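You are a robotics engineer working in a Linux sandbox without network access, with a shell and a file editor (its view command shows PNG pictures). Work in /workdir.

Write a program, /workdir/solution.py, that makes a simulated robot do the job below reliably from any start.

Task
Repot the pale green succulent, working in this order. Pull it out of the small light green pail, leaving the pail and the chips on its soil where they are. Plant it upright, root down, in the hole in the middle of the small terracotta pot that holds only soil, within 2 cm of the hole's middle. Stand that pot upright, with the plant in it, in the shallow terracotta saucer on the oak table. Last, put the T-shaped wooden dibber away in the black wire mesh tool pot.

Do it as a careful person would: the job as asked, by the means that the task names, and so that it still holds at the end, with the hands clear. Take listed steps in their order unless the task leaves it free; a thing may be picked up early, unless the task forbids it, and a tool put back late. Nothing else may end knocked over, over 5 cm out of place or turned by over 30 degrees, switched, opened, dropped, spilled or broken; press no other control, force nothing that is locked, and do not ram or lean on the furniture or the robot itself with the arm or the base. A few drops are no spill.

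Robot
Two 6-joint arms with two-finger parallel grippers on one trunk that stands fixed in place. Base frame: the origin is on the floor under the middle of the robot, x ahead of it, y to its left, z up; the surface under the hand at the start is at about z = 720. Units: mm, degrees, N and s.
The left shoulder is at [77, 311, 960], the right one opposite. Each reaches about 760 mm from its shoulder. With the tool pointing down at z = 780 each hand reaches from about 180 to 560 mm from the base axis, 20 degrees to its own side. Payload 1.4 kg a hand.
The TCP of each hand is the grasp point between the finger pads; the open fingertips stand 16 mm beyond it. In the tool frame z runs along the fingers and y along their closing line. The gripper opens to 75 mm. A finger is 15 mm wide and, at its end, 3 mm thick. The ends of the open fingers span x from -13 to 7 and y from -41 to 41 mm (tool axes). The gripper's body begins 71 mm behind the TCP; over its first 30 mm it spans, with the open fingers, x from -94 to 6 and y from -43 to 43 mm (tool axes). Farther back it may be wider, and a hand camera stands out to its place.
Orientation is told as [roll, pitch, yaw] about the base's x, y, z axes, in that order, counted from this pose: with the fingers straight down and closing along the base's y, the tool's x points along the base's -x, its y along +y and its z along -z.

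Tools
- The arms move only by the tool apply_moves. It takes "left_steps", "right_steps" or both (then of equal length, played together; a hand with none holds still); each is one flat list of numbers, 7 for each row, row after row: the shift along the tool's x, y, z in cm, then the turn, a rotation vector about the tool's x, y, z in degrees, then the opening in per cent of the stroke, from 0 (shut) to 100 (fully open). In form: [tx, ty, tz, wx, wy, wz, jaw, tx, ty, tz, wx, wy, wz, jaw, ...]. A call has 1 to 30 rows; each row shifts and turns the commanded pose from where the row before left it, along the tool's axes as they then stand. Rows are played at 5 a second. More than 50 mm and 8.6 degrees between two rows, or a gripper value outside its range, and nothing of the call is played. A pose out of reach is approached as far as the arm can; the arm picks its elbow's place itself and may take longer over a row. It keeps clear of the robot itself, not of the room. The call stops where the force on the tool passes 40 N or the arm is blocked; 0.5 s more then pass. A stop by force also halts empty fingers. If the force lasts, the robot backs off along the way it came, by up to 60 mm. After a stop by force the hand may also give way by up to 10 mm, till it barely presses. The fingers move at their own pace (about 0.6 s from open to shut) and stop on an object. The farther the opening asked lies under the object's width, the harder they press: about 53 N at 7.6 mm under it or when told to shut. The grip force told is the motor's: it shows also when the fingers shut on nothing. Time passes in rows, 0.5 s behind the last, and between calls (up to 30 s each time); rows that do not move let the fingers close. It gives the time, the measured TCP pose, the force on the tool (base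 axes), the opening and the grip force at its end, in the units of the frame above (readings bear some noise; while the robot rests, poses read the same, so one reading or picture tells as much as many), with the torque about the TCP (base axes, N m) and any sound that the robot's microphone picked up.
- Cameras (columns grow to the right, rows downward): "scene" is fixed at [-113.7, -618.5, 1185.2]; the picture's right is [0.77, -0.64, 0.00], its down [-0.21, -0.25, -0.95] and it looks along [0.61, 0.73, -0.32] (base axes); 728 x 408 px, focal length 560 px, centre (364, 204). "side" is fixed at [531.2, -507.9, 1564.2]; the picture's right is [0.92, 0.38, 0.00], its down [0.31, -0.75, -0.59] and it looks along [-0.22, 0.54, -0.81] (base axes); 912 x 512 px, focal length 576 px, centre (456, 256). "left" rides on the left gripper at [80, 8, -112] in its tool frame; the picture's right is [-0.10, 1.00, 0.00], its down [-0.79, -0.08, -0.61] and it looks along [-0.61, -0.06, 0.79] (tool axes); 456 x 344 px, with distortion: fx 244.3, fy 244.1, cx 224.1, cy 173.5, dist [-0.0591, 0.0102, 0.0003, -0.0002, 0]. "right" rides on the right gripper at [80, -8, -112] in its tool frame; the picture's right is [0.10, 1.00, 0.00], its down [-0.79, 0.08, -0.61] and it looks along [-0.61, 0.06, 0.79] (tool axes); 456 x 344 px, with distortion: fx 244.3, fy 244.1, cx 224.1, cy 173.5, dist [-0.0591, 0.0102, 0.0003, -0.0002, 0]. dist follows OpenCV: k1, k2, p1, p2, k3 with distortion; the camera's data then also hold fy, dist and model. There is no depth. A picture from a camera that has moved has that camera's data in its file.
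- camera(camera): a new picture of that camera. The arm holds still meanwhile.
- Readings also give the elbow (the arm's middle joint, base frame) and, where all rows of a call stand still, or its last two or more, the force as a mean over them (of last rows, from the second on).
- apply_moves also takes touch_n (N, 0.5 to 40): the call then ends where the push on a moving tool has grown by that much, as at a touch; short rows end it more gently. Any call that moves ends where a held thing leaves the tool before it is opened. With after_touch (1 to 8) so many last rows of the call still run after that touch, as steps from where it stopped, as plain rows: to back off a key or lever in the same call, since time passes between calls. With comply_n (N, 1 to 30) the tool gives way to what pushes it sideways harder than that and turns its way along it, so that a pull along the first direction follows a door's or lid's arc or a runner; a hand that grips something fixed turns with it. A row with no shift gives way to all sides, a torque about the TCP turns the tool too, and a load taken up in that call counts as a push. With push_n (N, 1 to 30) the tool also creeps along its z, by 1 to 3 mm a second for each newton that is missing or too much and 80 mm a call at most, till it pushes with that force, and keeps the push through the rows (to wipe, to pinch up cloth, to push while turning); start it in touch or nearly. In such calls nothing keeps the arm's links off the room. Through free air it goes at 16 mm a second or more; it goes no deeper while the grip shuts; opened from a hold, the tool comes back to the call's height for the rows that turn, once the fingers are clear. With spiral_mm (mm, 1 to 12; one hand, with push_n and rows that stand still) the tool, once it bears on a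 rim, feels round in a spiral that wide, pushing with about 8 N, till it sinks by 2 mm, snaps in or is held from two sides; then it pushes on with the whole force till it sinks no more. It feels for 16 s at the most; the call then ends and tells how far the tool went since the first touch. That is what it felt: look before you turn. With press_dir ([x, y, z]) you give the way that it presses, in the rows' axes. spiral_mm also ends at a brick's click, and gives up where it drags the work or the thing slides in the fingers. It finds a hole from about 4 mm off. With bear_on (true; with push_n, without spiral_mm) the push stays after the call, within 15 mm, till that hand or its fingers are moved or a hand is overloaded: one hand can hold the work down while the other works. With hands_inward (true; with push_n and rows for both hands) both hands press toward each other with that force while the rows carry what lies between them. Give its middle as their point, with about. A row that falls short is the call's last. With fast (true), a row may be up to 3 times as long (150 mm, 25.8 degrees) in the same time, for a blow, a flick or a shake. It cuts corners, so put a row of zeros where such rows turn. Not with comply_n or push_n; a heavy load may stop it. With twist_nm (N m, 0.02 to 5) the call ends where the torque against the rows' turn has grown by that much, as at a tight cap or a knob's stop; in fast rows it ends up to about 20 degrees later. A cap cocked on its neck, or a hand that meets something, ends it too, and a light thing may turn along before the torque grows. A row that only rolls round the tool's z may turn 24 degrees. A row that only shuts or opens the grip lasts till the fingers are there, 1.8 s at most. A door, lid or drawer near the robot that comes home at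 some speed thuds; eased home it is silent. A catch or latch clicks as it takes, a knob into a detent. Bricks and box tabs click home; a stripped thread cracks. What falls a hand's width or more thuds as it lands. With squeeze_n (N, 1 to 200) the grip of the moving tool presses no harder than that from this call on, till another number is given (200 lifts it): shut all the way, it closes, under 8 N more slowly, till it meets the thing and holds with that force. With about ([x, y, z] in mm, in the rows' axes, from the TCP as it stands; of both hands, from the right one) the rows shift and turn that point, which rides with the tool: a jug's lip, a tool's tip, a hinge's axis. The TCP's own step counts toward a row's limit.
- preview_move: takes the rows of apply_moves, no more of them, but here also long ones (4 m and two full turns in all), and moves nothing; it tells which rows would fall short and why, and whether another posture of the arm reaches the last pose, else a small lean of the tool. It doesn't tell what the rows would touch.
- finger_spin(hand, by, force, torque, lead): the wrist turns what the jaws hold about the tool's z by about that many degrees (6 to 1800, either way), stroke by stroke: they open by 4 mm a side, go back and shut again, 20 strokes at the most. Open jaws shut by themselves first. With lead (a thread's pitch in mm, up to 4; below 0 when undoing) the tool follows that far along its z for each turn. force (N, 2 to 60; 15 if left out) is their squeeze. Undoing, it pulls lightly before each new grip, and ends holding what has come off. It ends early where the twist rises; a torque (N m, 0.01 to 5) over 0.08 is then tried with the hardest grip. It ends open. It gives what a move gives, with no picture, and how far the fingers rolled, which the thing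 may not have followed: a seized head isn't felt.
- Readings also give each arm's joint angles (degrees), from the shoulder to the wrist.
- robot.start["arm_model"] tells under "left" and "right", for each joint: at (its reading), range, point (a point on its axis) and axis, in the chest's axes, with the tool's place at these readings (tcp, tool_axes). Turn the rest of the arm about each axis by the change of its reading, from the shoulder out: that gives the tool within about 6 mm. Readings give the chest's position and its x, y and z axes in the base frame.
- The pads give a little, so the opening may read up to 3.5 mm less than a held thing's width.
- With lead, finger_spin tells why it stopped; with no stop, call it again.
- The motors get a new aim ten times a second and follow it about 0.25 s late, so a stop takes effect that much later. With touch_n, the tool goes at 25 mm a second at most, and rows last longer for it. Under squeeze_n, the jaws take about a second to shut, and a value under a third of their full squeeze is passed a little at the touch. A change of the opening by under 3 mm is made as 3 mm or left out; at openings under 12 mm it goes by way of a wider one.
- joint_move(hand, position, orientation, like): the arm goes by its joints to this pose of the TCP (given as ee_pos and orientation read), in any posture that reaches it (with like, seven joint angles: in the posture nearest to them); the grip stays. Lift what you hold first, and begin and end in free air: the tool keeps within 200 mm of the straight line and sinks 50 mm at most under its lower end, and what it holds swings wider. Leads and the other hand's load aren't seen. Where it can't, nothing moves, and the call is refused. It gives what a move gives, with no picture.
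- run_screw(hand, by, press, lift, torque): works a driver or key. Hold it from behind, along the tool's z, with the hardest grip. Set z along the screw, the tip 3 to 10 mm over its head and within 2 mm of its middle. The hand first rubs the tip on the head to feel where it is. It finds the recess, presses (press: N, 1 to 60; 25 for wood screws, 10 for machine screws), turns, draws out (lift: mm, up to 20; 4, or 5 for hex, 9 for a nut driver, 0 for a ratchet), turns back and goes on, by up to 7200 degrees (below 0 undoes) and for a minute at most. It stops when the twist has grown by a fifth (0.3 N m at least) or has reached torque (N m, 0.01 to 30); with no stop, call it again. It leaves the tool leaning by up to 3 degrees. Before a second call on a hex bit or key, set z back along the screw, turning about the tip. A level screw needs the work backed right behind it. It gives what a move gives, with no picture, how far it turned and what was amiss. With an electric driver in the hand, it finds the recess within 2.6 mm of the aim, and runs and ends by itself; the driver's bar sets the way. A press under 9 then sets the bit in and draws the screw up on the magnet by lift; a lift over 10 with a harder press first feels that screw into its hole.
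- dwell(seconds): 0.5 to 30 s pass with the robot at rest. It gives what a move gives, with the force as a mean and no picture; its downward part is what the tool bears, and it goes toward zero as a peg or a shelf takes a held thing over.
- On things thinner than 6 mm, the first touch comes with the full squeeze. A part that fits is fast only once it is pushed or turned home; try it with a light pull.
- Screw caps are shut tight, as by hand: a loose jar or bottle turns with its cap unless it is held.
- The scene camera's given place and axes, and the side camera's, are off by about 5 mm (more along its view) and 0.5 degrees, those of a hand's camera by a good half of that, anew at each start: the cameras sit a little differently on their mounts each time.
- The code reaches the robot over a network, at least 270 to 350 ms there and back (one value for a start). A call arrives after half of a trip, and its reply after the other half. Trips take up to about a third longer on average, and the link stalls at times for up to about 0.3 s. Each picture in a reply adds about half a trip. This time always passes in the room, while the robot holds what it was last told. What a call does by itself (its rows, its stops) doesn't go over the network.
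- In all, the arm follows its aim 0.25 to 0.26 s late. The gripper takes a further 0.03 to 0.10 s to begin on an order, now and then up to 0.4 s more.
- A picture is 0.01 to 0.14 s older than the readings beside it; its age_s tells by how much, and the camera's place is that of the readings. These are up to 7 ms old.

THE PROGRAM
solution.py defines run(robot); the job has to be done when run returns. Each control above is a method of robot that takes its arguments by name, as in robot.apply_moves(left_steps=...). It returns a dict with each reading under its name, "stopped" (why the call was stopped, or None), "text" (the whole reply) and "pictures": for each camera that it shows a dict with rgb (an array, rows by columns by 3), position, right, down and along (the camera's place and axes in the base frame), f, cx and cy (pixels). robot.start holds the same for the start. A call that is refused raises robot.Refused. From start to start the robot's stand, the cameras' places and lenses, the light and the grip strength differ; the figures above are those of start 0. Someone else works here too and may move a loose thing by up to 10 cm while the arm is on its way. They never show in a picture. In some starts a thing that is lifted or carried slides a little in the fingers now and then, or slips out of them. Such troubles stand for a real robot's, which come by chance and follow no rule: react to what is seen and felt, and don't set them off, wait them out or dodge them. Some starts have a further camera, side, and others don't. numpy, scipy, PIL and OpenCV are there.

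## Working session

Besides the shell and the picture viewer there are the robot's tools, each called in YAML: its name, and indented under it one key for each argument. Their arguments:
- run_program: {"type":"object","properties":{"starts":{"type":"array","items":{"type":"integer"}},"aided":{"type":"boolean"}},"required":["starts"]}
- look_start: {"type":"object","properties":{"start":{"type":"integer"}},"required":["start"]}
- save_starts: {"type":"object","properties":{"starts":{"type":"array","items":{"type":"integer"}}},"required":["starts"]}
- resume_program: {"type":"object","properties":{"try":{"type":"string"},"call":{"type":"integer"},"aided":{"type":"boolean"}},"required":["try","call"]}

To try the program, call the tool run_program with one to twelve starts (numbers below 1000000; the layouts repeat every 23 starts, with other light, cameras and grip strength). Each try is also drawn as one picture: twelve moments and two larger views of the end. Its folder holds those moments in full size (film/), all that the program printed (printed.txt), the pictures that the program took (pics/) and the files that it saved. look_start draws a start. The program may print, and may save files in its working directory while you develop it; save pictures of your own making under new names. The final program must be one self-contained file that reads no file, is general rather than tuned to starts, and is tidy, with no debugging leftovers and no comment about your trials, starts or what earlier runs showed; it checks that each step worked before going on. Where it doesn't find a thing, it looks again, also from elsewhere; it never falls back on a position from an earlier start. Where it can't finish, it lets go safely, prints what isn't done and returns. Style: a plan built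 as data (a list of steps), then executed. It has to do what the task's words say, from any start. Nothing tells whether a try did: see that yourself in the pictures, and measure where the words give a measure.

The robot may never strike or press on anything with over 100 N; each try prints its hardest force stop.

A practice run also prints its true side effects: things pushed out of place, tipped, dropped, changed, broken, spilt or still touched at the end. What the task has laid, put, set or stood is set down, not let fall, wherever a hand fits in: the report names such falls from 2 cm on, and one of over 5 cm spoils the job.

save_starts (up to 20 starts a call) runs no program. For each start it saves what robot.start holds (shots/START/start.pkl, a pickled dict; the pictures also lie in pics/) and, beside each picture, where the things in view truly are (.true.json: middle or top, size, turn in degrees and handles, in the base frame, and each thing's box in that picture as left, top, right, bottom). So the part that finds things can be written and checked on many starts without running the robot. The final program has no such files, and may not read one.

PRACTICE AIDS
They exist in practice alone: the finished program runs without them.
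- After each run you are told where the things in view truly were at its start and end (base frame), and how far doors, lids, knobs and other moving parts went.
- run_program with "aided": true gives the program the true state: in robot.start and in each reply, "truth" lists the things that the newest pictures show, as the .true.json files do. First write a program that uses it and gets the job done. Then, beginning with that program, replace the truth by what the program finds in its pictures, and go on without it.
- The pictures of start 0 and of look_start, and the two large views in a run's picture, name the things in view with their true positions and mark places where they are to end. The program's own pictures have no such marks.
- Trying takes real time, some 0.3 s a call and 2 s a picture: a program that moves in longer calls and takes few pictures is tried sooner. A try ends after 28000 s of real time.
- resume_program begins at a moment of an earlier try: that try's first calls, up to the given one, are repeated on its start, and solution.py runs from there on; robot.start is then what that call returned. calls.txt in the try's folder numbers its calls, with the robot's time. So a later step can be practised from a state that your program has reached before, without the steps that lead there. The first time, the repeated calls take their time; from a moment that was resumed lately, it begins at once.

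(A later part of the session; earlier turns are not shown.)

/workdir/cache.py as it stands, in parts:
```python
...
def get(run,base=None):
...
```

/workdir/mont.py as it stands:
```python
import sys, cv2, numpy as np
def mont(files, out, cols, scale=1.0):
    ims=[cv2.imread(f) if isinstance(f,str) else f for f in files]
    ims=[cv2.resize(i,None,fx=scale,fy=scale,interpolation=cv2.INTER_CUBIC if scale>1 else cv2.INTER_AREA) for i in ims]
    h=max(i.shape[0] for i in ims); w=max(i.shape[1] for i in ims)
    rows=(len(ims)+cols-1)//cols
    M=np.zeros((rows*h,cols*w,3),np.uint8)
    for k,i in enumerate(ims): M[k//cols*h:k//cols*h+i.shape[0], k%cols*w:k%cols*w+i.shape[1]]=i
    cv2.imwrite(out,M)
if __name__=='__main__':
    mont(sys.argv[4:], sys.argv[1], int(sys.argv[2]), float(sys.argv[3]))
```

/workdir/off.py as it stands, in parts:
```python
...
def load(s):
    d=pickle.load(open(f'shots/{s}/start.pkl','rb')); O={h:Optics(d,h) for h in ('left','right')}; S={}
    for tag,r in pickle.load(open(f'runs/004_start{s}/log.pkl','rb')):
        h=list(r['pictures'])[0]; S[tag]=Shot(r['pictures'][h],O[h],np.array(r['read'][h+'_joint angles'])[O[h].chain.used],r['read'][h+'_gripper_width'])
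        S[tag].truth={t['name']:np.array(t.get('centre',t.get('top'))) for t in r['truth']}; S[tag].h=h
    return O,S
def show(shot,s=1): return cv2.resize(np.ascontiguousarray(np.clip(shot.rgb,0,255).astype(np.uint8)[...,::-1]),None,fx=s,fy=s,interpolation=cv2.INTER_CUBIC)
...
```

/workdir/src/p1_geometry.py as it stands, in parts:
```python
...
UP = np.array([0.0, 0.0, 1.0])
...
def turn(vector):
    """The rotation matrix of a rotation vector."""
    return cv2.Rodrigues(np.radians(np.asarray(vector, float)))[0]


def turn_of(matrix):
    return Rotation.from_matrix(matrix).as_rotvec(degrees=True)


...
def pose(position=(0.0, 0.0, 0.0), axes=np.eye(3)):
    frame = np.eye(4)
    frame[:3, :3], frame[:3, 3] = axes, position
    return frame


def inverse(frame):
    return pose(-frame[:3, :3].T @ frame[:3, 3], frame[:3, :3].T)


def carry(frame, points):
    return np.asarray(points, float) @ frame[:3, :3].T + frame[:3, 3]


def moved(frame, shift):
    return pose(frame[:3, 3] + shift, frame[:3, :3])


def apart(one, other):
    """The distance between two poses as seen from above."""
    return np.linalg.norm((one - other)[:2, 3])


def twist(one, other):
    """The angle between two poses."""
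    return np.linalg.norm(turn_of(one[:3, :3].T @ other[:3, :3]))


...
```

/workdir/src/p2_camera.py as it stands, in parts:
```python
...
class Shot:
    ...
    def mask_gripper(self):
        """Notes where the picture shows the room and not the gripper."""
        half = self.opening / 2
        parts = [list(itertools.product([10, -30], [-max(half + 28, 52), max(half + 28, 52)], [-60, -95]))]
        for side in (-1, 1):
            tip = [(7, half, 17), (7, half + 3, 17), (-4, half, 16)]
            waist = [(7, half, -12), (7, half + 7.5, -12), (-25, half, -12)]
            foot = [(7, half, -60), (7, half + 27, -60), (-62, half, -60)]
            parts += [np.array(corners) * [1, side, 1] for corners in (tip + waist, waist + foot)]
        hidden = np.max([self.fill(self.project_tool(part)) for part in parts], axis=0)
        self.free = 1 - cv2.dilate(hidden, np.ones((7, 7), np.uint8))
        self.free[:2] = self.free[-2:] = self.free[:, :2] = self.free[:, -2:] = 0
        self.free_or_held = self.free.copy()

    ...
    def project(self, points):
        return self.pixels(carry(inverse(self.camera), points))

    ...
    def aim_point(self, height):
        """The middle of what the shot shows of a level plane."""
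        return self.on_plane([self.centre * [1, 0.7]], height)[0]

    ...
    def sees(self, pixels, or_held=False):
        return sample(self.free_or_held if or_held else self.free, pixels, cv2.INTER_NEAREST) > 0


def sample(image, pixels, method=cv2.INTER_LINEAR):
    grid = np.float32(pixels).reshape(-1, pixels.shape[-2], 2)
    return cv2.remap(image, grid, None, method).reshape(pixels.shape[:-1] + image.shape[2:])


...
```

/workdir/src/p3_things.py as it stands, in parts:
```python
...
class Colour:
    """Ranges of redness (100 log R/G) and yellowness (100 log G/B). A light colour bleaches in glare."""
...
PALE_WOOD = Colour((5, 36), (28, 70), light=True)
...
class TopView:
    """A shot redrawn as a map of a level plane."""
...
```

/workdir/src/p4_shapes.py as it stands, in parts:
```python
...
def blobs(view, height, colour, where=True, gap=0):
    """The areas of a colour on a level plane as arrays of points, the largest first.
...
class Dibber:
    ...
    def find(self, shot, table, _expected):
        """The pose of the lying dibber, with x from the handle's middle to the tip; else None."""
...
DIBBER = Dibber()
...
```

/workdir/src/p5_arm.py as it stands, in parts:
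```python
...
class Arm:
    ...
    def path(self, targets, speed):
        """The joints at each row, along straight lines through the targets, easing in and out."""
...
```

```bash
cd /workdir && cat src/p6*.py
```

```text
# ------------------------------------------------------------------------------ the job

# Places to look from: position of the tool, lean, roll and opening.
LOOKOUTS = {
    "right": [((330, -200, 1000), 10, 0, 0), ((330, -60, 1000), 15, 0, 0), ((400, -200, 980), 0, 0, 0),
              ((400, -100, 960), 0, -40, 75), ((400, -130, 960), 20, 40, 75), ((390, -150, 940), -10, -60, 75)],
    "left": [((330, 330, 1000), 10, 0, 0), ((340, 150, 1000), 10, 0, 0), ((340, 0, 1000), 10, 0, 0),
             ((380, 0, 930), 0, 30, 75), ((360, 40, 940), 15, -10, 75), ((420, 170, 950), 10, -45, 75)]}
PARKING = {"right": (280, -330, 1000), "left": (280, 330, 1000)}

# Heights over the table.
CRUISE = 190.0
ROOT_IN_PAIL, ROOT_IN_POT, POT_SOIL, SAUCER_FLOOR = 28.0, 35.0, 56.0, 8.0
PLANTED_LEAVES = LEAF_HEIGHT + ROOT_IN_POT - ROOT_IN_PAIL

# Each load's frame lies at its lower end: the root's tip, the pot's foot, the dibber's point.
HELD_PLANT = Load("succulent", 44, (19, 25), 10, (((-24, 24), (-26, 26), (30, 45)), ((-5, 5), (-5, 5), (0, 30))))
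HELD_POT = Load("pot", STROKE, (64, 74), 60, (((-30, 30), (-34, 34), (0, 70)),))
HELD_DIBBER = Load("dibber", 25, (6, 14), 45, (((-DIBBER_LENGTH, 0), (-8, 8), (-6, 6)),))

# The way to take the succulent, in its own frame: the fingertips close into two notches between the leaves.
BETWEEN_LEAVES = pose([3.5, 0.3, 59], tool_axes(-3, 25)) @ pose([-FINGER_FRONT, 0, -FINGERTIP])

# Where to try the root in turn, ahead and to the left of where the hole seems to be. Short is better
# than long, as the hand slides ahead when the root meets the soil.
HOLE_SEARCH = np.array([(0, 0), (-2, 0), (2, 0), (0, 1.6), (0, -1.6), (-4, 0), (4, 0)]) + (-2.8, 0.6)

# Ways to take the dibber's shaft, in its own frame, the best first: the fingers lean toward the point.
DIBBER_HOLDS = [pose([along, 0, 0], turn([tilt, 0, 0]) @ turn([0, -lean, 0]) @ tool_axes(azimuth)) @ pose([0, 0, -10])
                for azimuth, along in ((180, 33), (0, 22)) for lean in (20, 8) for tilt in (0, -8, 8, -16, 16)]

# Ways to stand it in the mesh pot: the pose of its point, near the wall that the handle leans away from.
DIBBER_STANDS = [pose(axes=turn(UP * azimuth)) @ pose([-aside, 0, 11], turn(UP * 180) @ turn([0, slope, 0]))
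                 for slope, aside in ((68, 24), (60, 28)) for azimuth in (0, 20, -20, 40, -40, 60, -60, 80, -80, 100, -100)]

ATTEMPTS = 8


class Job:
    """The arms, what is known of the table, and the steps of the work."""

    def __init__(self, robot):
        self.arms = {side: Arm(robot, side) for side in ("right", "left")}
        self.troubles = (Trouble, robot.Refused)
        self.table = None
        self.growth = []
        self.places = {}

    # Looking and travelling

    def survey(self):
        """Calibrates both arms, and finds the table's height and the things on it."""
        right, left = self.arms.values()
        shots = []
        for arm in (right, left):
            arm.anchor()
            for position, lean, roll, arm.jaw in LOOKOUTS[arm.side]:
                arm.move(arm.facing(np.array(position, float), lean, roll))
                shots.append(arm.shoot())
            calibrate_mount(arm.optics, [shot for shot in shots if shot.optics is arm.optics])
            if arm is right:
                arm.move(arm.facing(np.array(PARKING[arm.side], float)))
        for shot in shots:
            shot.locate()
            shot.mask_gripper()
        spots = calibrate_joints([right.optics, left.optics], shots)
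        level = table_height(spots)
        feet = [find_vessel(shot, vessel, level) for shot in shots for vessel in (PAIL, POT, SAUCER, MESH_POT)]
        self.table = np.median([level] + [foot[2] for foot in feet if foot is not None])
        for thing, arm in ((PAIL, left), (POT, left), (SAUCER, right), (MESH_POT, right), (DIBBER, right)):
            any(self.spot(shot, thing) for shot in reversed(shots) if shot.optics is arm.optics)
        for place in self.places.values():
            spots = spots[np.linalg.norm(spots[:, :2] - place[:2, 3], axis=1) > 55]
        self.growth = tall_growth(spots, self.table)

    def spot(self, shot, thing, raised=0.0):
        """Whether the shot shows the thing. If so, its place is noted."""
        place = thing.find(shot, self.table + raised, self.places.get(thing))
        if place is not None:
            self.places[thing] = place
        return place is not None

    def travel(self, arm, target, cruise=CRUISE):
        """Goes to a pose, over the tops of all things unless it is close by."""
        if apart(target, arm.tool) > 20 or twist(target, arm.tool) > 30:
            high = (moved(end, max(self.table + cruise - end[2, 3], 0) * UP) for end in (arm.tool, target))
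            arm.move(*arm.crossing(*high), target)
        else:
            arm.move(target, speed=50)

    def overlook(self, arm, place, height, aside=0.0):
        """A pose from which the hand's camera looks down on a place."""
        return arm.within_reach(arm.facing(carry(arm.upright(place[:3, 3]), [-height / 6, aside, height]), 8))

    def search(self, arm, thing):
        """Looks for a thing around where it last was, then from all lookouts."""
        positions = [np.array(position, float) for position, *_ in LOOKOUTS[arm.side]]
        if thing in self.places:
            positions[:0] = carry(arm.upright(self.places[thing][:3, 3]),
                                  [(-back, side, CRUISE + 20) for back, side in ((50, 0), (70, 80), (70, -80), (150, 0))])
        for position in positions:
            self.travel(arm, arm.within_reach(arm.facing(position, 10)))
            if self.spot(arm.shoot(), thing):
                return
        raise Trouble(f"the {thing.name} is nowhere to be seen")

    def locate(self, arm, thing):
        if thing not in self.places:
            self.search(arm, thing)
        return self.places[thing]

    def home_in(self, arm, thing, hover, cruise=CRUISE):
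        """Takes the hand to hover(place) till the thing is seen to be at that place.

        Returns the place as measured from there, and the shot."""
        for _ in range(3):
            expected = self.locate(arm, thing)
            self.travel(arm, hover(expected), cruise)
            shot = arm.shoot()
            if not self.spot(shot, thing):
                self.search(arm, thing)
            elif apart(self.places[thing], expected) < 10:
                return self.places[thing], shot
            if apart(self.places[thing], expected) > 20:
                raise Trouble(f"the {thing.name} has been moved")
        raise Trouble(f"the {thing.name} can't be made out from close by")

    def room(self, tool, opening, vessels):
        """How far the hand at a pose keeps from the tall plants and from the vessels."""
        posts = self.growth + [(*self.places[vessel][:2, 3], vessel.radius, self.table + vessel.top)
                               for vessel in vessels if vessel in self.places]
        x, y, radius, top = np.array(posts).T[..., None]
        points = carry(tool, hand_points(opening)).T
        return np.maximum(np.hypot(points[0] - x, points[1] - y) - radius, points[2] - top).min()

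    def choose(self, arm, poses, rise, opening, vessels):
        """Which of the poses leaves the hand room enough, or the most, and can be come down to."""
        rooms = [min(self.room(tool, opening, vessels), 10) if arm.reaches(tool) and arm.reaches(moved(tool, rise * UP))
                 else -np.inf for tool in poses]
        if max(rooms) < -10:
            raise Trouble(f"there is no way in for the {arm.side} hand")
        return np.argmax(rooms)

    def park(self, arm):
        self.travel(arm, arm.facing(np.array(PARKING[arm.side], float)))

    # The succulent

    def pull_plant(self, arm):
        pail, shot = self.home_in(arm, PAIL, lambda place: arm.within_reach(
            arm.facing(place[:3, 3] + 140 * UP - 10 * arm.outward(place[:3, 3]), 7, 30)))
        rosette = find_rosette(shot, pail[:3, 3], LEAF_HEIGHT)
        if rosette is None:
            raise Trouble("the succulent isn't to be seen in the pail")

        def grasp(place):
            return place @ rosette @ BETWEEN_LEAVES

        arm.jaw, way = 46, -26 * UP
        pail, shot = self.home_in(arm, PAIL, lambda place: moved(grasp(place), -way))
        pail = pose(fit_vessel(shot, PAIL, pail[:3, 3])[0] - 1.2 * UP)
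        arm.glide(grasp(pail), way, 2.4)
        arm.relax()
        arm.grip(HELD_PLANT, pail @ rosette @ pose([0, 0.5, ROOT_IN_PAIL - 1]))
        arm.shift(40 * UP, speed=20)

    def aim_root(self, arm):
        """Holds the succulent upright over the pot and sights its root. Returns the pot's frame."""
        for _ in range(3):
            shots, feet = [], []
            for height in (POT_SOIL + 28, POT_SOIL + 16):
                pot, shot = self.home_in(arm, POT, lambda place: arm.holding(arm.upright(place[:3, 3] + height * UP)))
                shots.append(shot)
                feet.append(fit_vessel(shot, POT, pot[:3, 3])[0])
            supposed, arm.load_pose = arm.load_pose, sight_plant(shots, arm.load_pose)
            if twist(supposed, arm.load_pose) < 10 and np.linalg.norm(feet[1] - feet[0]) < 4:
                return arm.upright(np.mean(feet, axis=0))
        return arm.upright(feet[-1])

    def plant(self, arm):
        def root_at(point):
            return moved(hand, point - (hand @ arm.load_pose)[:3, 3])

        for aside in HOLE_SEARCH:
            pot, hand = self.aim_root(arm), arm.tool
            mouth = carry(pot, [*aside, POT_SOIL])
            arm.glide(root_at(mouth + 3 * UP), -22 * UP, 1.8)
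            if arm.creep(root_at(mouth - 8 * UP), -UP, 3):
                arm.lower(30, lag=7)
            if (arm.tool @ arm.load_pose - pot)[2, 3] < (POT_SOIL + ROOT_IN_POT) / 2:
                break
            arm.move(root_at(mouth + 10 * UP), speed=25)
        else:
            raise Trouble("the root doesn't find the hole")
        arm.relax()
        if fit_vessel(arm.shoot(), PLANTED_POT, pot[:3, 3])[1] < 0.3:
            raise Trouble("the pot isn't under the succulent")
        arm.release()
        arm.shift(24 * UP, speed=25)

    def is_planted(self, arm):
        arm.jaw, self.places[PLANTED_POT] = STROKE, self.locate(arm, POT)
        for height in (140, 170, 120):
            self.travel(arm, self.overlook(arm, self.locate(arm, POT), height))
            shot = arm.shoot()
            if self.spot(shot, PLANTED_POT):
                self.places[POT] = self.places[PLANTED_POT]
                rosette = find_rosette(shot, self.places[POT][:3, 3], PLANTED_LEAVES)
                if rosette is not None and apart(rosette, pose()) < 15:
                    return True
        return False

    # The pot

    def take_pot(self, arm):
        def grasp(place, lean, back=0.0, up=0.0):
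            return arm.upright(place[:3, 3]) @ pose([-3 - back, 0, 60 + up], tool_axes(0, lean))

        arm.jaw, leans = STROKE, (15, 25, 35, 45)
        lean = leans[self.choose(arm, [grasp(self.locate(arm, PLANTED_POT), lean) for lean in leans], 50, STROKE, [MESH_POT])]
        self.home_in(arm, PLANTED_POT, lambda place: grasp(place, lean, 34, 45))
        pot, _ = self.home_in(arm, PLANTED_POT, lambda place: grasp(place, lean, 34))
        arm.glide(grasp(pot, lean), 34 * arm.outward(pot[:3, 3]), 3.0)
        if not self.spot(arm.shoot(), PLANTED_POT) or apart(self.places[PLANTED_POT], pot) > 8:
            raise Trouble("the pot isn't between the fingers")
        arm.relax()
        arm.grip(HELD_POT, arm.upright(self.places[PLANTED_POT][:3, 3]))
        arm.move(arm.holding(arm.upright(pot[:3, 3] + (SAUCER.height + 20) * UP)), speed=50)

    def stand_pot(self, arm):
        def foot_over(place, height):
            return arm.holding(arm.upright(place[:3, 3] + height * UP))

        saucer, _ = self.home_in(arm, SAUCER, lambda place: foot_over(place, SAUCER.height + 18), cruise=0)
        arm.move(foot_over(saucer, SAUCER_FLOOR + 10), speed=30)
        arm.lower(28)
        arm.relax()
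        if self.spot(arm.shoot(), SAUCER) and apart(self.places[SAUCER], saucer) > 15:
            raise Trouble("the saucer isn't under the pot")
        arm.release()
        arm.shift(12 * UP - 32 * arm.outward(saucer[:3, 3]), speed=30)

    def stands_in_saucer(self, arm):
        arm.jaw = STROKE
        for height in (190, 220, 160):
            self.travel(arm, self.overlook(arm, self.locate(arm, SAUCER), height))
            shot = arm.shoot()
            self.spot(shot, SAUCER)
            if self.spot(shot, PLANTED_POT, SAUCER_FLOOR) and apart(self.places[PLANTED_POT], self.places[SAUCER]) < 35:
                return True
        return False

    # The dibber

    def take_dibber(self, arm):
        arm.jaw, dibber = STROKE, self.locate(arm, DIBBER)
        hold = DIBBER_HOLDS[self.choose(arm, [dibber @ hold for hold in DIBBER_HOLDS], 105, HELD_DIBBER.open,
                                        [MESH_POT, SAUCER, PLANTED_POT])]
        dibber, _ = self.home_in(arm, DIBBER, lambda place: moved(place @ hold, 105 * UP))
        arm.set_jaw(HELD_DIBBER.open)
        arm.move(moved(dibber @ hold, 45 * UP), speed=60)
        arm.glide(moved(dibber @ hold, 8 * UP), -30 * UP, 3.5)
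        if not DIBBER.shows(arm.shoot(), dibber):
            raise Trouble("the dibber isn't between the fingers")
        arm.lower(24)
        arm.grip(HELD_DIBBER, dibber @ pose([DIBBER_LENGTH, 0, -1]))
        arm.shift(40 * UP, speed=60)

    def stow_dibber(self, arm):
        mesh, _ = self.home_in(arm, MESH_POT, lambda place: self.overlook(arm, place, CRUISE + 10, aside=60))
        stands = [arm.upright(mesh[:3, 3]) @ stand for stand in DIBBER_STANDS]
        stand = stands[self.choose(arm, [arm.holding(stand) for stand in stands], 115, HELD_DIBBER.open,
                                   [SAUCER, PLANTED_POT])]
        over = pose(mesh[:3, 3] + (MESH_POT.height + 25) * UP, stand[:3, :3])
        arm.move(*arm.crossing(moved(arm.tool, 20 * UP), arm.holding(over)))
        arm.move(arm.holding(stand), speed=50)
        if MESH_POT.is_gone(arm.shoot(), mesh):
            arm.move(arm.within_reach(arm.holding(over)), speed=50)
            raise Trouble("the mesh pot isn't around the dibber")
        arm.release()
        arm.move(arm.tool @ pose([0, 0, -50]), speed=80)

    def is_stowed(self, arm):
        arm.jaw = STROKE
        for aside in (0, 60, -60):
            self.travel(arm, self.overlook(arm, self.locate(arm, MESH_POT), 220, aside))
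            shot = arm.shoot()
            self.spot(shot, MESH_POT)
            if DIBBER.stands_in(shot, MESH_POT, self.places[MESH_POT]):
                return True
        return False

    # Carrying out a step

    def back_off(self, arm):
        """Gets the hand, and what it holds, clear of whatever they are at."""
        with contextlib.suppress(*self.troubles):
            if arm.tool[2, 3] < self.table + 130:
                arm.shift(35 * (UP if arm.load else -arm.tool[:3, 2]), speed=30)

    def put_back(self, arm):
        """Sets a held thing down where it was taken from."""
        with contextlib.suppress(*self.troubles):
            self.travel(arm, moved(arm.gripped_at, 20 * UP))
            arm.lower(40)
            arm.relax()
            arm.release()
        self.back_off(arm)

    def carry_out(self, step):
        """Does a step, and tries again after trouble. Returns whether it is seen to be done."""
        arm, taken, done = self.arms[step.side], False, False
        for _ in range(ATTEMPTS):
            try:
                if not arm.load:
                    done = taken and step.check(self, arm)
                    if done:
                        break
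                    step.take(self, arm)
                taken = True
                step.put(self, arm)
            except self.troubles as trouble:
                print(f"Setback: {trouble}.")
                self.back_off(arm)
        if arm.load:
            self.put_back(arm)
        return done


@dataclass(frozen=True)
class Step:
    """A thing is taken with one hand, put at its goal, and then checked to be there."""
    text: str
    side: str
    take: Callable
    put: Callable
    check: Callable


PLAN = [
    Step("move the succulent from the pail into the small pot", "left", Job.pull_plant, Job.plant, Job.is_planted),
    Step("stand the pot in the saucer", "right", Job.take_pot, Job.stand_pot, Job.stands_in_saucer),
    Step("put the dibber into the mesh pot", "right", Job.take_dibber, Job.stow_dibber, Job.is_stowed),
]


def run(robot):
    job, steps = Job(robot), list(PLAN)
    try:
        job.survey()
        while steps:
            step = steps[0]
            done = job.carry_out(step)
            if done:
                steps.pop(0)
            if not (done and steps and steps[0].side == step.side):
                job.park(job.arms[step.side])
            if not done:
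                break
    except job.troubles as trouble:
        print(f"Stopped: {trouble}.")
    print("Not done: " + "; ".join(step.text for step in steps) + "." if steps else "The job is done.")
```

```bash
cd /workdir && cat cache.py off.py ks.py dev_tail.py mk.sh e24.py st.py
```

```text
from off import *
import os
from multiprocessing import Pool
def rep(run):
    f='tmp/%s.pkl'%run
    if os.path.exists(f): return
    LOG,st=pickle.load(open(f'runs/{run}/log.pkl','rb')); O={h:Optics(st,h) for h in ('right','left')}; S={}; last=st
    for n,tag,name,k,r in LOG[:260]:
        if 'clock' in r and 'left_ee_pos' in r: last=r
        if name=='camera':
            h=k['camera']; x=Shot(r['pictures'][h],O[h],np.array(last[h+'_joint angles'])[O[h].chain.used],last[h+'_gripper_width']); x.h=h; x.tag=tag; x.n=n
            x.T={t['name']:t for t in r.get('truth',[])}; S[n]=x
    use=[x for x in S.values() if 'survey' in x.tag and x.n+2 not in [y.n for y in S.values() if np.linalg.norm(y.eye-x.eye)<15]]
    for h in O: calibrate_mount(O[h],[x for x in use if x.h==h])
    for x in S.values(): x.locate(); x.mask_gripper()
    P=calibrate_joints(list(O.values()),use)
    for x in S.values(): x.locate()
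    pickle.dump(P,open('tmp/spots_%s.pkl'%run,'wb')); pickle.dump((O,S,table_height(P)),open(f,'wb'))
def get(run,base=None):
    if base:
        O,_,t=get(base); LOG,st=pickle.load(open(f'runs/{run}/log.pkl','rb')); S={}
        for n,tag,name,k,r in LOG:
            if 'clock' in r and 'left_ee_pos' in r: last=r
            if name=='camera':
                h=k['camera']; x=Shot(r['pictures'][h],O[h],np.array(last[h+'_joint angles'])[O[h].chain.used],last[h+'_gripper_width']); x.h=h; x.tag=tag; x.n=n
                x.T={t['name']:t for t in r.get('truth',[])}; S[n]=x
        return O,S,t
    rep(run); return pickle.load(open('tmp/%s.pkl'%run,'rb'))
def sheet(items,cols=3):
    out=[]
    for run,ns in items:
        O,S,t=get(run)
        for n in ns:
            im=show(S[n]); cv2.putText(im,'%s %d'%(run,n),(5,15),0,.5,(0,255,255)); out.append(im)
    if os.path.exists('tmp/m1.png'): os.remove('tmp/m1.png')
    mont(out,'tmp/m1.png',cols)
if __name__=='__main__':
    with Pool(4) as p: p.map(rep,[os.path.basename(d) for a in sys.argv[1:] for d in glob.glob('runs/%s*'%a)])
# offline harness
import pickle, glob, time, sys
for f in sorted(glob.glob('/workdir/src/p*.py')): exec(compile(open(f).read(),f,'exec'))
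np.set_printoptions(precision=1,suppress=True,linewidth=220,formatter={'float':'{:5.1f}'.format})
from mont import mont
def load(s):
    d=pickle.load(open(f'shots/{s}/start.pkl','rb')); O={h:Optics(d,h) for h in ('left','right')}; S={}
    for tag,r in pickle.load(open(f'runs/004_start{s}/log.pkl','rb')):
        h=list(r['pictures'])[0]; S[tag]=Shot(r['pictures'][h],O[h],np.array(r['read'][h+'_joint angles'])[O[h].chain.used],r['read'][h+'_gripper_width'])
        S[tag].truth={t['name']:np.array(t.get('centre',t.get('top'))) for t in r['truth']}; S[tag].h=h
    return O,S
def show(shot,s=1): return cv2.resize(np.ascontiguousarray(np.clip(shot.rgb,0,255).astype(np.uint8)[...,::-1]),None,fx=s,fy=s,interpolation=cv2.INTER_CUBIC)
def dots(im,uv,s,col=(0,255,255),r=1):
    for u in uv: cv2.circle(im,tuple(np.round(((u+.5)*s-.5)*8).astype(int).tolist()),8*r,col,-1,cv2.LINE_AA,3)
def replay(run,cal=12):
    LOG,st=pickle.load(open(f'runs/{run}/log.pkl','rb')); O={h:Optics(st,h) for h in ('right','left')}; S={}; last=st
    for n,tag,name,k,r in LOG:
        if 'clock' in r and 'left_ee_pos' in r: last=r
        if name=='camera':
            h=k['camera']; x=Shot(r['pictures'][h],O[h],np.array(last[h+'_joint angles'])[O[h].chain.used],last[h+'_gripper_width']); x.h=h; x.tag=tag; x.n=n
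            x.T={t['name']:t for t in r.get('truth',[])}; x.truth={t['name']:np.array(t.get('centre',t.get('top'))) for t in r.get('truth',[])}; S[n]=x
    use=list(S.values())[:cal]
    for h in O: calibrate_mount(O[h],[x for x in use if x.h==h])
    for x in S.values(): x.locate(); x.mask_gripper()
    P=calibrate_joints(list(O.values()),use)
    for x in S.values(): x.locate()
    return O,S,np.median(P[np.abs(P[:,2]-720)<6,2])
def crop(x,T,mm,size=500,gamma=.75):
    c=x.project(np.array(T,float)); w=mm*244/np.linalg.norm(T-x.eye); k=size/(2*w); M=np.array([[k,0,size/2-k*c[0]],[0,k,size/2-k*c[1]]])
    im=cv2.warpAffine(show(x),M,(size,size),flags=cv2.INTER_CUBIC)
    return (255*(im/255.)**gamma).astype(np.uint8),(lambda P:x.project(np.array(P,float).reshape(-1,3))*k+M[:,2])
# kinematic simulation of the steps with mocked perception
import pickle,glob,sys,os
for f in sorted(glob.glob('/workdir/src/p*.py')): exec(compile(open(f).read(),f,'exec'))
np.set_printoptions(precision=0,suppress=True,linewidth=220)
class Rob:
    class Refused(Exception): pass
STATES={'far':('045_start32_101',(400,0)),'mid':('045_start31_103',(350,0)),'right':('045_start30_106',(350,-50))}
class Sim:
    def __init__(s,name):
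        G=dict(globals()); exec(open('tmp/state_%s.py'%STATES[name][0]).read(),G); s.restore=G['restore']; s.o=np.array([*STATES[name][1],0.])
    def new(s):
        s.job=j=s.restore(Rob()); j.table=720.; o=s.o+[0,0,720]; s.log=[]; s.worst=(99,''); s.wall=99; s.lim=99; s.tag=''
        s.true={PAIL:pose(o+[150,200,0]),POT:pose(o),SAUCER:pose(o+[-60,-160,0]),MESH_POT:pose(o+[170,-200,0]),DIBBER:pose(o+[80,-189,7],turn(UP*90))}
        s.fixed={'white':(*(o+[127,108,0])[:2],58,848),'planter':(*(o+[223,17,0])[:2],76,870),'frill':(*(o+[241,202,0])[:2],67,814)}
        s.avoid=[]; j.places=dict(s.true); global CUR; CUR=s; return j
    def visit(s,arm,T):
        posts=dict(s.fixed,**{v.name:(*s.true[v][:2,3],v.radius,s.true[v][2,3]+v.top) for v in s.avoid})
        P=hand_points(arm.opening); s.lim=min(s.lim,np.abs(arm.chain.limits-(arm.joints)[:,None]).min())
        if arm.load and arm.load is HELD_DIBBER: P=np.r_[P,carry(arm.load_pose,[(-130,-22,0),(-130,22,0)])]
        if arm.load and arm.load is HELD_DIBBER:
            Q=carry(T@arm.load_pose,[(x,0,0) for x in range(-130,1,5)]); m=s.true[MESH_POT][:3,3]; r=np.hypot(*(Q-m)[:,:2].T)
            d=np.hypot(r-39,np.maximum(Q[:,2]-m[2]-96,0)).min()-6
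            if d<s.wall: s.wall=d
        if arm.load and arm.load is not HELD_DIBBER: P=np.r_[P,carry(arm.load_pose,[(r*np.cos(a),r*np.sin(a),z) for a in np.arange(0,6.2,.8) for r,z in (((25,0),(36,66)) if arm.load is HELD_POT else ((3,0),(25,35)))])]
        P=carry(T,P).T
        for n,(x,y,r,top) in posts.items():
            d=np.maximum(np.hypot(P[0]-x,P[1]-y)-r,P[2]-top).min()
            if d<s.worst[0]: s.worst=(d,n+'/'+s.tag)
def _move(a,*t,speed=120):
    for q in a.path(t,max(speed,100)): CUR.visit(a,a.optics.tool_at(q)); a.joints=q
Arm.move=_move
Arm.nudge=lambda a,s:_move(a,moved(a.tool,s))
def _creep(a,t,along,lag): _move(a,t); return True
Arm.creep=_creep
Arm.lower=lambda a,most,lag=5:_move(a,moved(a.tool,-8*UP))
Arm.relax=lambda a:None
Arm.shoot=lambda a:None
def _jaw(a,o,squeeze=200): a.jaw=a.opening=o
Arm.set_jaw=_jaw
def _grip(a,load,place): a.opening=np.mean(load.widths); a.load,a.load_pose,a.gripped_at=load,inverse(a.tool)@place,a.tool
Arm.grip=_grip
def _spot(j,shot,thing,raised=0): j.places[thing]=CUR.true[thing]; return True
Job.spot=_spot
Dibber.shows=Dibber.stands_in=lambda *a:True
Vessel.is_gone=lambda *a:False
_ch=Job.choose
def _c(j,arm,poses,rise,o,v,*a,**kw):
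    k=_ch(j,arm,poses,rise,o,v,*a,**kw); CUR.log.append('%d(%.0f)'%(k,j.room(poses[k],o,v))); return k
Job.choose=_c
def free_dibber(s,D):
    P=carry(D,[(x,0,0) for x in range(0,131,10)]+[(0,-22,0),(0,22,0)])
    return all(np.hypot(P[:,0]-x,P[:,1]-y).min()>r+6 for x,y,r in [(*s.true[SAUCER][:2,3],75),(*s.true[MESH_POT][:2,3],40)]+[v[:3] for v in s.fixed.values()])
def dibber_case(s,d,yaw):
    j=s.new(); arm=j.arms['right']; s.true[PLANTED_POT]=j.places[PLANTED_POT]=moved(s.true[SAUCER],[-6,-2,8]); s.avoid=[MESH_POT,SAUCER,PLANTED_POT]
    D=pose(s.true[DIBBER][:3,3]+[d[0],d[1]+62,0],turn(UP*(90+yaw)))@pose([-62,0,0])
    if not free_dibber(s,D): return None
    arm.opening=75; _move(arm,moved(s.true[DIBBER]@DIBBER_HOLDS[1],190*UP)); s.true[DIBBER]=j.places[DIBBER]=D
    try:
        s.tag='take'; j.take_dibber(arm); s.tag='stow'; j.stow_dibber(arm); s.tag='check'; j.is_stowed(arm); j.park(arm); r='ok'
    except Trouble as t: r='FAIL '+s.tag+' '+str(t)[-28:]
    return '%s %s %.0f %s wall %.0f lim %.0f'%(r,' '.join(s.log),*s.worst,s.wall,s.lim)
if __name__=='__main__':
    for name in sys.argv[1:]:
        s=Sim(name); print(name)
        for r,step in ((0,360),(35,60),(60,30),(90,30)):
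            for a in range(0,360,step):
                for yaw in (-10,10):
                    o=dibber_case(s,r*heading(a),yaw)
                    if o: print(r,a,yaw,o)


# ---- dev logging (not part of the final program)
import pickle, traceback, inspect
np.set_printoptions(precision=1,suppress=True,linewidth=200)
LOG=[]; _f=open('dev.txt','w')
def say(*a): print(*a,file=_f,flush=True)
SHORT={'pale green succulent':'plant','small terracotta pot':'pot','plant saucer':'sau','wooden dibber':'dib','wire mesh tool pot':'mesh','green pail':'pail'}
class Spy:
    def __init__(s,r): s.r=r; s.start=r.start; s.Refused=r.Refused; s.n=0; s.seen={}; s.job=None
    def __getattr__(s,name):
        f=getattr(s.r,name)
        def g(**k):
            r=f(**k); s.n+=1
            al=[x for x in inspect.stack(0) if isinstance(x.frame.f_locals.get('self'),(Job,Arm))]; st=[x for x in al if isinstance(x.frame.f_locals['self'],Job)]
            tag=':'.join(x.function for x in al[::-1][:len(st)+1]).replace('carry_out:','')
            if st: s.job=st[0].frame.f_locals['self']
            ch=[]
            for t in (r.get('truth') or []) if r.get('pictures') else []:
                if t['name'] in SHORT:
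                    v=(*[int(round(c)) for c in t['centre']],t['tilt'],t['yaw'])
                    if s.seen.get(t['name'])!=v: s.seen[t['name']]=v; ch.append(SHORT[t['name']]+str(v).replace(' ',''))
            h=k.get('camera') or k.get('hand') or ('left' if 'left_steps' in k else 'right')
            line='%d %s %s %s'%(s.n,tag,name[:5],h[0])
            if 'clock' in r and h+'_ee_pos' in r and s.job:
                a=s.job.arms[h]; a.note(r)
                line+=' t%.0f %s w%.1f f%s'%(r['clock'],a.tool[:3,3],a.opening,np.round(r[h+'_contact_force']).astype(int))
            if r.get('stopped'): line+=' STOP '+r['stopped']
            if 'heard' in r.get('text',''): line+=' SOUND '+r['text'][r['text'].index('heard'):][:30].split('\n')[0]
            say(line,*ch)
            LOG.append((s.n,tag,name,k,{a:b for a,b in r.items() if a!='text' or r.get('stopped') or 'sound' in b or 'heard' in b})); return r
        return g
_spot=Job.spot
def _s(self,shot,thing,*a):
    p=_spot(self,shot,thing,*a); say('   spot',thing.name,self.places[thing][:3,3] if p else None); return p
_ch=Job.choose
def _c(self,arm,poses,rise,o,v):
    k=_ch(self,arm,poses,rise,o,v); say('   choose',k,'room %.0f'%self.room(poses[k],o,v)); return k
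Job.choose=_c
_sh=Dibber.shows
def _d(self,*a):
    k=_sh(self,*a); say('   shows',k); return k
Dibber.shows=_d
_si=Dibber.stands_in
def _d2(self,*a):
    k=_si(self,*a); say('   stands_in',k); return k
Dibber.stands_in=_d2
Job.spot=_s
_sr=sight_plant
def sight_plant(shots,lp):
    o=_sr(shots,lp); d=inverse(lp)@o; say('   root',None if o is lp else (d[:3,3],turn_of(d[:3,:3]))); return o
_rr=root_ray
def root_ray(*a):
    o=_rr(*a)
    if o is None: say('   no tip')
    return o
_gl=Arm.glide
def _g(self,target,way,tol):
    say('   glide to',target[:3,3]); _gl(self,target,way,tol)
Arm.glide=_g
_fr=find_rosette
def find_rosette(*a):
    o=_fr(*a); say('   rosette',None if o is None else (o[:2,3],round(bearing(o[:,0])))); return o
_ti=Trouble.__init__
def _t(self,*a): _ti(self,*a); say('   TROUBLE',*a)
Trouble.__init__=_t
_run=run
def run(robot):
    robot=Spy(robot)
    try: _run(robot)
    finally: pickle.dump((LOG,robot.start),open('log.pkl','wb'))
#!/bin/sh
cd /workdir; if [ "$1" = final ]; then cat src/p*.py > solution.py; else cat src/p*.py dev_tail.py $1 > solution.py; fi; python -c "import ast;ast.parse(open('solution.py').read())"

def _run(robot):
    job=restore(robot); print(job.carry_out(PLAN[2])); job.park(job.arms['right'])
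# python st.py RUN CALL : state of the job after that call, as tmp/state.py
import pickle,sys,os,base64,numpy as np,io,contextlib
run,N=sys.argv[1],int(sys.argv[2]); out='/workdir/tmp/state_%s_%d.py'%(run,N)
if not os.path.exists(out):
    LOG,start=pickle.load(open(f'/workdir/runs/{run}/log.pkl','rb'))
    src=open(f'/workdir/runs/{run}/solution.py').read().split('# ---- dev logging')[0]
    G={'__name__':'__main__'}; exec(compile(src,'sol','exec'),G)
    class End(BaseException): pass
    class R:
        class Refused(Exception): pass
        def __init__(s): s.start=start; s.i=0
        def __getattr__(s,name):
            def f(**k):
                if s.i>=N: raise End
                e=LOG[s.i]; s.i+=1; assert e[2]==name,(e[:3],name); return dict({'text':''},**e[4])
            return f
    J=[]; init=G['Job'].__init__
    def _i(s,r): init(s,r); J.append(s)
    G['Job'].__init__=_i
    try: G['run'](R())
    except End: pass
    j=J[0]; names={id(G[k]):k for k in G if k.isupper()}
    st={k:start[k] for k in start if k not in('pictures','truth','text')}; st['pictures']={h:{k:v for k,v in start['pictures'][h].items() if k!='rgb'} for h in('left','right')}
    S=dict(start=st,table=j.table,growth=j.growth,places={names[id(k)]:v for k,v in j.places.items()},
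      arms={h:dict(errors=a.optics.errors,shift=a.optics.mount_shift,load=a.load and names[id(a.load)],**{k:getattr(a,k) for k in('joints','leads','jaw','aim','load_pose','gripped_at','opening')}) for h,a in j.arms.items()})
    open(out,'w').write('''
import base64
def restore(robot):
    S=pickle.loads(base64.b64decode(%r)); robot.start=S['start']; job=Job(robot)
    job.table,job.growth,job.places=S['table'],S['growth'],{globals()[k]:v for k,v in S['places'].items()}
    for h,d in S['arms'].items():
        a=job.arms[h]; a.optics.set_errors(d.pop('errors')); a.optics.mount_shift=d.pop('shift'); l=d.pop('load'); a.load=l and globals()[l]; a.__dict__.update(d)
    robot.job=job
    return job
'''%base64.b64encode(pickle.dumps(S)))
os.system('cp %s /workdir/tmp/state.py'%out)
```

```bash
cd /workdir && cat > t50.py <<'E'
from cache import *
O,S,t=get('048_start32','045_start32')
ims=[]
for n in (3,5,7,15):
    x=S[n]; im=show(x); 
    view=TopView(x,x.aim_point(720.),x.eye[2]-720,1.0)
    bl=blobs(view,727,PALE_WOOD,gap=6)
    print(n,[len(b) for b in bl], x.eye)
    for b in bl[:3]:
        for u in x.project(np.c_[b,np.full(len(b),727.)])[::7]: cv2.circle(im,tuple(int(v) for v in u),0,(0,0,255),-1)
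    ims.append(im)
mont(ims,'tmp/m1.png',2)
E
python t50.py
```

```text
3 [3824, 3665, 3560, 875, 493, 201, 194, 50] [492.7 -233.0 920.3]
5 [1525, 1215, 266, 137, 112, 74, 66, 40] [366.6 -196.7 1033.2]
7 [1950, 1000, 576, 564, 518, 399, 302, 131] [491.8 -235.8 918.4]
15 [3924, 3776, 342, 327, 246, 202, 80, 79] [502.3 -237.7 921.7]
```

View /workdir/tmp/m1.png

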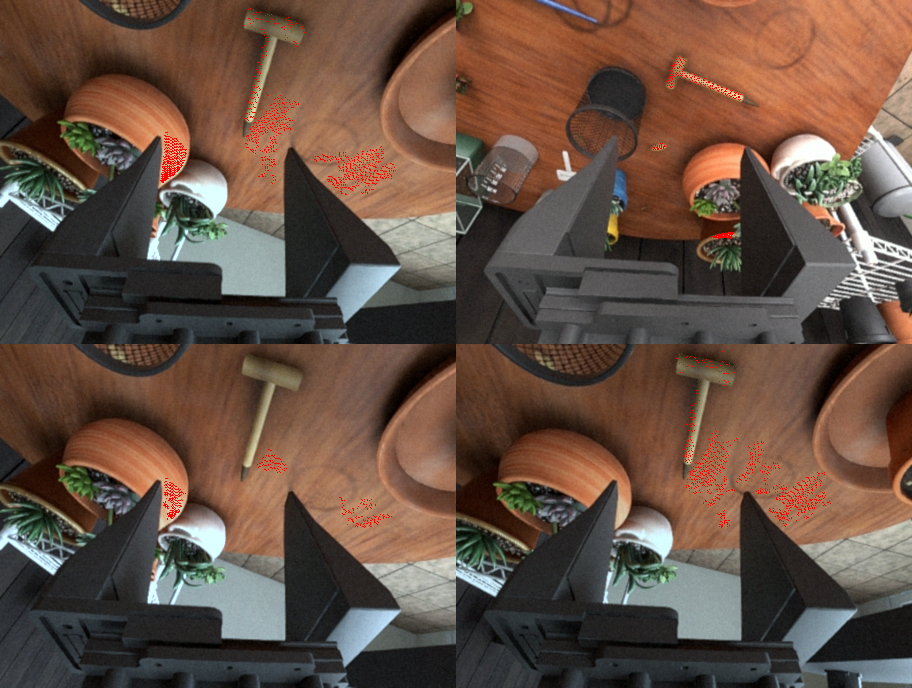

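```bash
cd /workdir && ls runs | tr '\n' ' ' | tail -c 1500; ls tmp/*start*.pkl | grep -v spots | wc -l; nproc; time python cache.py 045 046 033 032 >/dev/null 2>&1; ls tmp/*start*.pkl | grep -v spots | wc -l
```

```text
003_start2 004_start0 004_start1 004_start10 004_start2 004_start3 004_start4 004_start5 004_start8 005_start2 006_start2 007_start5 008_start5 009_start5 010_start11 010_start2 010_start5 010_start8 011_start5 011_start8 012_start5 013_start0 013_start1 013_start3 014_start0 014_start3 015_start0 015_start3 016_start0 016_start3 017_start0 017_start1 018_start0 018_start1 018_start2 018_start3 019_start0 019_start1 020_start0 021_start0 022_start0 023_start0 024_start0 025_start1 026_start1 027_start1 028_start0 029_start0 029_start1 029_start2 029_start3 030_start0 030_start1 031_start0 031_start1 031_start6 032_start0 032_start12 032_start13 032_start14 032_start3 032_start6 032_start7 032_start9 033_start0 033_start12 033_start13 033_start14 033_start15 033_start16 033_start17 033_start3 033_start6 033_start9 034_start3 035_start3 036_start3 037_start3 038_start3 039_start3 040_start3 041_start3 042_start15 043_start15 044_start18 044_start19 044_start20 044_start21 044_start22 045_start23 045_start24 045_start25 045_start26 045_start27 045_start28 045_start29 045_start30 045_start31 045_start32 046_start31 046_start32 046_start33 046_start34 046_start35 046_start36 046_start37 046_start38 047_start31 048_start32 39
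2
56
real	0m38.762s
user	1m10.201s
sys	0m5.723s
```

```bash
cd /workdir && cat > t51.py <<'E'
from cache import *
# colour of dibber and its surroundings, using truth
rows=[]; DB=[]
runs=[os.path.basename(d) for a in ('032','033','045','046') for d in sorted(glob.glob('runs/%s*'%a))]
for run,base in [(r,None) for r in runs]+[('047_start31','045_start31'),('048_start32','045_start32')]:
    O,S,t=get(run,base); cur=None
    for n,x in S.items():
        if not hasattr(x,'free_or_held'): x.free_or_held=x.free
        d=x.T.get('wooden dibber')
        if x.h!='right' or d is None or d['centre'][2]>730 or 'stow' in x.tag: continue
        D=pose(np.r_[d['centre'][:2],727],turn(UP*(d['yaw']+180)))@pose([-62,0,0])
        px=x.project(carry(D,[(0,0,0),(0,22,0),(0,-22,0),(50,0,0),(100,0,0)]))
        vis=x.sees(px[None])[0]
        DB.append((run,n,x,D,vis))
print(len(DB), sum(v.all() for *_,v in DB))
pickle.dump(DB,open('tmp/DB.pkl','wb'))
for run,n,x,D,vis in DB:
    if not vis.all(): continue
    p=DIBBER.find(x,720.,None)
    if p is None: print(run,n,x.tag[:30],'none dist %.0f'%np.linalg.norm(x.eye-D[:3,3]))
E
time python t51.py
```

```text
621 279
033_start0 98 take_pot:home_in:shoot none dist 306
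033_start13 9 survey:shoot none dist 372
033_start13 73 stand_pot:home_in:shoot none dist 303
033_start17 74 stand_pot:home_in:shoot none dist 304
045_start25 91 stand_pot:home_in:shoot none dist 309
046_start31 90 stand_pot:home_in:shoot none dist 300
046_start36 91 stand_pot:home_in:shoot none dist 300
046_start36 103 stands_in_saucer:shoot none dist 375
048_start32 3 take_dibber:home_in:shoot none dist 214
048_start32 7 take_dibber:home_in:shoot none dist 214
048_start32 11 take_dibber:home_in:shoot none dist 214
048_start32 15 take_dibber:home_in:shoot none dist 217
048_start32 19 take_dibber:home_in:shoot none dist 216
048_start32 23 take_dibber:home_in:shoot none dist 215
048_start32 27 take_dibber:home_in:shoot none dist 214
048_start32 31 take_dibber:home_in:shoot none dist 214
048_start32 35 take_dibber:home_in:shoot none dist 215
048_start32 39 take_dibber:home_in:shoot none dist 216
048_start32 43 take_dibber:home_in:shoot none dist 214
048_start32 47 take_dibber:home_in:shoot none dist 215
048_start32 51 take_dibber:home_in:shoot none dist 215
048_start32 55 take_dibber:home_in:shoot none dist 215
048_start32 59 take_dibber:home_in:shoot none dist 215
048_start32 63 take_dibber:home_in:shoot none dist 215
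048_start32 67 take_dibber:home_in:shoot none dist 214
048_start32 71 take_dibber:home_in:shoot none dist 213
048_start32 75 take_dibber:home_in:shoot none dist 215
048_start32 79 take_dibber:home_in:shoot none dist 216
048_start32 83 take_dibber:home_in:shoot none dist 216
048_start32 87 take_dibber:home_in:shoot none dist 215
048_start32 91 take_dibber:home_in:shoot none dist 214
048_start32 95 take_dibber:home_in:shoot none dist 214
real	0m16.982s
user	0m14.875s
sys	0m2.152s
```

```bash
cd /workdir && cat > t52.py <<'E'
from cache import *
DB=pickle.load(open('tmp/DB.pkl','rb'))
import collections
R=[]
for run,n,x,D,vis in DB:
    if not vis.all() or np.linalg.norm(x.eye-D[:3,3])>330: continue
    # refine place: found pose if any else best shift for yellow-ness
    pts=np.array([(a,b,3) for a in range(10,90,3) for b in (-1.5,0,1.5)]+[(a,b,4) for a in (-3,0,3) for b in range(-18,19,3)],float)
    out=np.array([(a,b,-7) for a in range(20,120,3) for b in (-35,-25,-18,18,25,35)],float)
    L=100*np.log(x.rgb.clip(0)+4); H=2*L[...,1]-L[...,0]-L[...,2]
    best=max(((sample(H,x.project(carry(moved(D,[dx,dy,0]),pts))[None]).mean(),dx,dy) for dx in range(-12,13,2) for dy in range(-12,13,2)))
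    D2=moved(D,[best[1],best[2],0])
    a=sample(L,x.project(carry(D2,pts))[None])[0]; b=sample(L,x.project(carry(D2,out))[None])[0]
    f=lambda c:np.c_[c[:,0]-c[:,1],c[:,1]-c[:,2],2*c[:,1]-c[:,0]-c[:,2],np.exp(c[:,1]/100)-4]
    a,b=f(a),f(b); R.append((run,n,*np.percentile(a[:,0],[10,90]),*np.percentile(a[:,1],[10,90]),*np.percentile(a[:,2],[10,50]),np.median(a[:,3]),*np.percentile(b[:,0],[10,50]),*np.percentile(b[:,2],[50,90])))
A=np.array([r[2:] for r in R])
print('dib red10 red90 yel10 yel90 hue10 hue50 G | table red10 red50 hue50 hue90')
for q in (0,2,10,50,90,98,100): print(q,np.percentile(A,q,axis=0))
for r in R:
    if r[0].startswith('048') and r[1]<20: print(r[:2],np.array(r[2:]))
for k in np.argsort(A[:,4])[:6]: print(R[k][:2],A[k])
for k in np.argsort(-A[:,-1])[:6]: print(R[k][:2],A[k])
E
time python t52.py
```

```text
dib red10 red90 yel10 yel90 hue10 hue50 G | table red10 red50 hue50 hue90
0 [-23.6  14.8   2.8  33.4 -28.5  -6.3  44.0 -39.8 -16.7 -16.2 -11.3]
2 [-15.7  15.9   3.3  36.4 -13.5  -4.3  55.7 -37.8  -4.5 -15.4 -10.8]
10 [  5.1  17.0  23.5  38.2   7.8  12.2 106.2  29.3  35.3 -14.0  -9.0]
50 [ 15.6  25.1  29.0  40.6  11.5  15.5 121.9  41.7  45.1 -11.1  -2.6]
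90 [ 18.5  31.2  32.0  43.6  15.8  20.6 150.8  44.5  47.9  -5.9   2.4]
98 [ 20.2  49.2  32.6  66.6  17.6  21.6 172.1  45.7  49.2  56.9 141.6]
100 [ 20.6  55.6  33.0 102.0  17.9  23.0 199.3  46.3  49.9  71.8 150.8]
('048_start32', 3) [  7.2  19.1  27.5  40.3  16.0  20.9 107.2  30.6  36.4  -6.7   1.3]
('048_start32', 7) [  6.9  18.0  24.9  38.0  14.9  19.0 109.3  30.8  36.6  -9.0  -2.0]
('048_start32', 11) [  5.3  16.0  23.1  36.6  14.8  18.9 112.8  29.9  36.1  -8.1  -0.6]
('048_start32', 15) [  6.9  18.5  24.3  38.4  14.7  19.3 113.6  31.3  37.4  -6.9   0.1]
('048_start32', 19) [  5.9  15.7  23.3  38.1  14.7  19.7 106.7  30.5  36.9  -6.6   1.1]
('033_start13', 73) [ -2.8  55.6   2.8  66.6 -28.5  -3.4  56.1 -34.0   2.0  51.8 144.3]
('046_start36', 91) [-13.6  47.8  19.2  52.7 -13.6  -6.3  65.7 -37.8 -13.2  67.7 140.4]
('033_start17', 74) [-20.1  48.7   3.5  66.7 -13.5  -5.6  57.7 -39.8 -16.7  71.8 150.8]
('046_start31', 90) [-10.9  48.1   3.0  53.6 -12.0  -3.7  54.9 -37.8  -0.4  47.1 137.6]
('045_start25', 91) [-23.6  50.3  19.4 102.0 -11.8   4.3  44.0 -29.0  11.7  18.3 120.1]
('046_start32', 105) [ 20.6  32.4  31.4  42.9   6.7  11.0 105.9  44.5  48.2 -16.2 -11.3]
('033_start17', 74) [-20.1  48.7   3.5  66.7 -13.5  -5.6  57.7 -39.8 -16.7  71.8 150.8]
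('033_start13', 73) [ -2.8  55.6   2.8  66.6 -28.5  -3.4  56.1 -34.0   2.0  51.8 144.3]
('046_start36', 91) [-13.6  47.8  19.2  52.7 -13.6  -6.3  65.7 -37.8 -13.2  67.7 140.4]
('046_start31', 90) [-10.9  48.1   3.0  53.6 -12.0  -3.7  54.9 -37.8  -0.4  47.1 137.6]
('045_start25', 91) [-23.6  50.3  19.4 102.0 -11.8   4.3  44.0 -29.0  11.7  18.3 120.1]
('033_start0', 98) [ 15.6  24.8  29.9  39.3  12.7  15.3 125.0  20.2  48.4  -9.0  13.0]
real	0m1.908s
user	0m1.402s
sys	0m0.677s
```

```bash
cd /workdir && cat > t53.py <<'E'
from cache import *
import off
DB=pickle.load(open('tmp/DB.pkl','rb'))
class C2:
    def __init__(s,t): s.t=t
    def matches(s,rgb):
        r,g,b=np.moveaxis(100*np.log(rgb+4),-1,0)
        return Colour((-6,36),(18,70),True).matches(rgb)&(2*g-r-b>s.t)
old=off.PALE_WOOD; res={}
for t in ('old',1,4,7,10,13):
    off.PALE_WOOD=old if t=='old' else C2(t); out=[]
    for run,n,x,D,vis in DB:
        if vis.sum()<3 or 'stand_pot' in x.tag: continue
        p=DIBBER.find(x,720.,None); out.append((run,n,vis.all(),p,D,np.linalg.norm(x.eye-D[:3,3])))
    res[t]=out
    print(t,'full: missed',sum(v and p is None for _,_,v,p,*_ in out),'of',sum(o[2] for o in out),'partial found',sum((not v) and p is not None for _,_,v,p,*_ in out),'wrong',sum(p is not None and (apart(p,D)>15 or twist(p,D)>8) for _,_,v,p,D,_ in out),end=' ')
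    d=np.array([np.r_[(inverse(a[3])@b[3])[:2,3],turn_of((inverse(a[3])@b[3])[:3,:3])[2]] for a,b in zip(res['old'],out) if a[3] is not None and b[3] is not None and a[5]<260])
    print('vs old',d.mean(0),d.std(0),np.abs(d).max(0))
for k in range(len(out)):
    m=[t for t in res if res[t][k][3] is None]
    if out[k][2] and len([t for t in m if t!='old'])>=3: print(out[k][:2],m,int(out[k][5]))
E
time python t53.py
```

```text
old full: missed 27 of 274 partial found 10 wrong 0 vs old [  0.0   0.0   0.0] [  0.0   0.0   0.0] [  0.0   0.0   0.0]
1 full: missed 14 of 274 partial found 10 wrong 0 vs old [  0.7   0.4  -0.2] [  1.2   0.4   0.3] [  3.7   1.4   0.9]
4 full: missed 2 of 274 partial found 10 wrong 0 vs old [  0.7   0.4  -0.3] [  1.1   0.5   0.4] [  3.4   1.5   1.0]
7 full: missed 7 of 274 partial found 9 wrong 0 vs old [  0.6   0.9  -0.7] [  1.0   0.7   0.6] [  3.2   2.7   1.9]
10 full: missed 120 of 274 partial found 8 wrong 0 vs old [  0.1   1.2  -1.1] [  0.3   0.6   0.6] [  1.0   2.2   1.8]
13 full: missed 242 of 274 partial found 2 wrong 0 vs old [ -0.0   0.1  -0.1] [  0.2   0.7   0.6] [  0.3   0.8   0.6]
('032_start6', 141) [7, 10, 13] 184
('033_start0', 98) ['old', 1, 4, 7, 10, 13] 305
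('045_start23', 7) [7, 10, 13] 401
('045_start29', 7) [7, 10, 13] 398
('046_start32', 13) [7, 10, 13] 365
('046_start32', 105) [7, 10, 13] 255
('046_start36', 103) ['old', 1, 4, 7, 10, 13] 374
real	1m37.992s
user	1m37.854s
sys	0m11.470s
```

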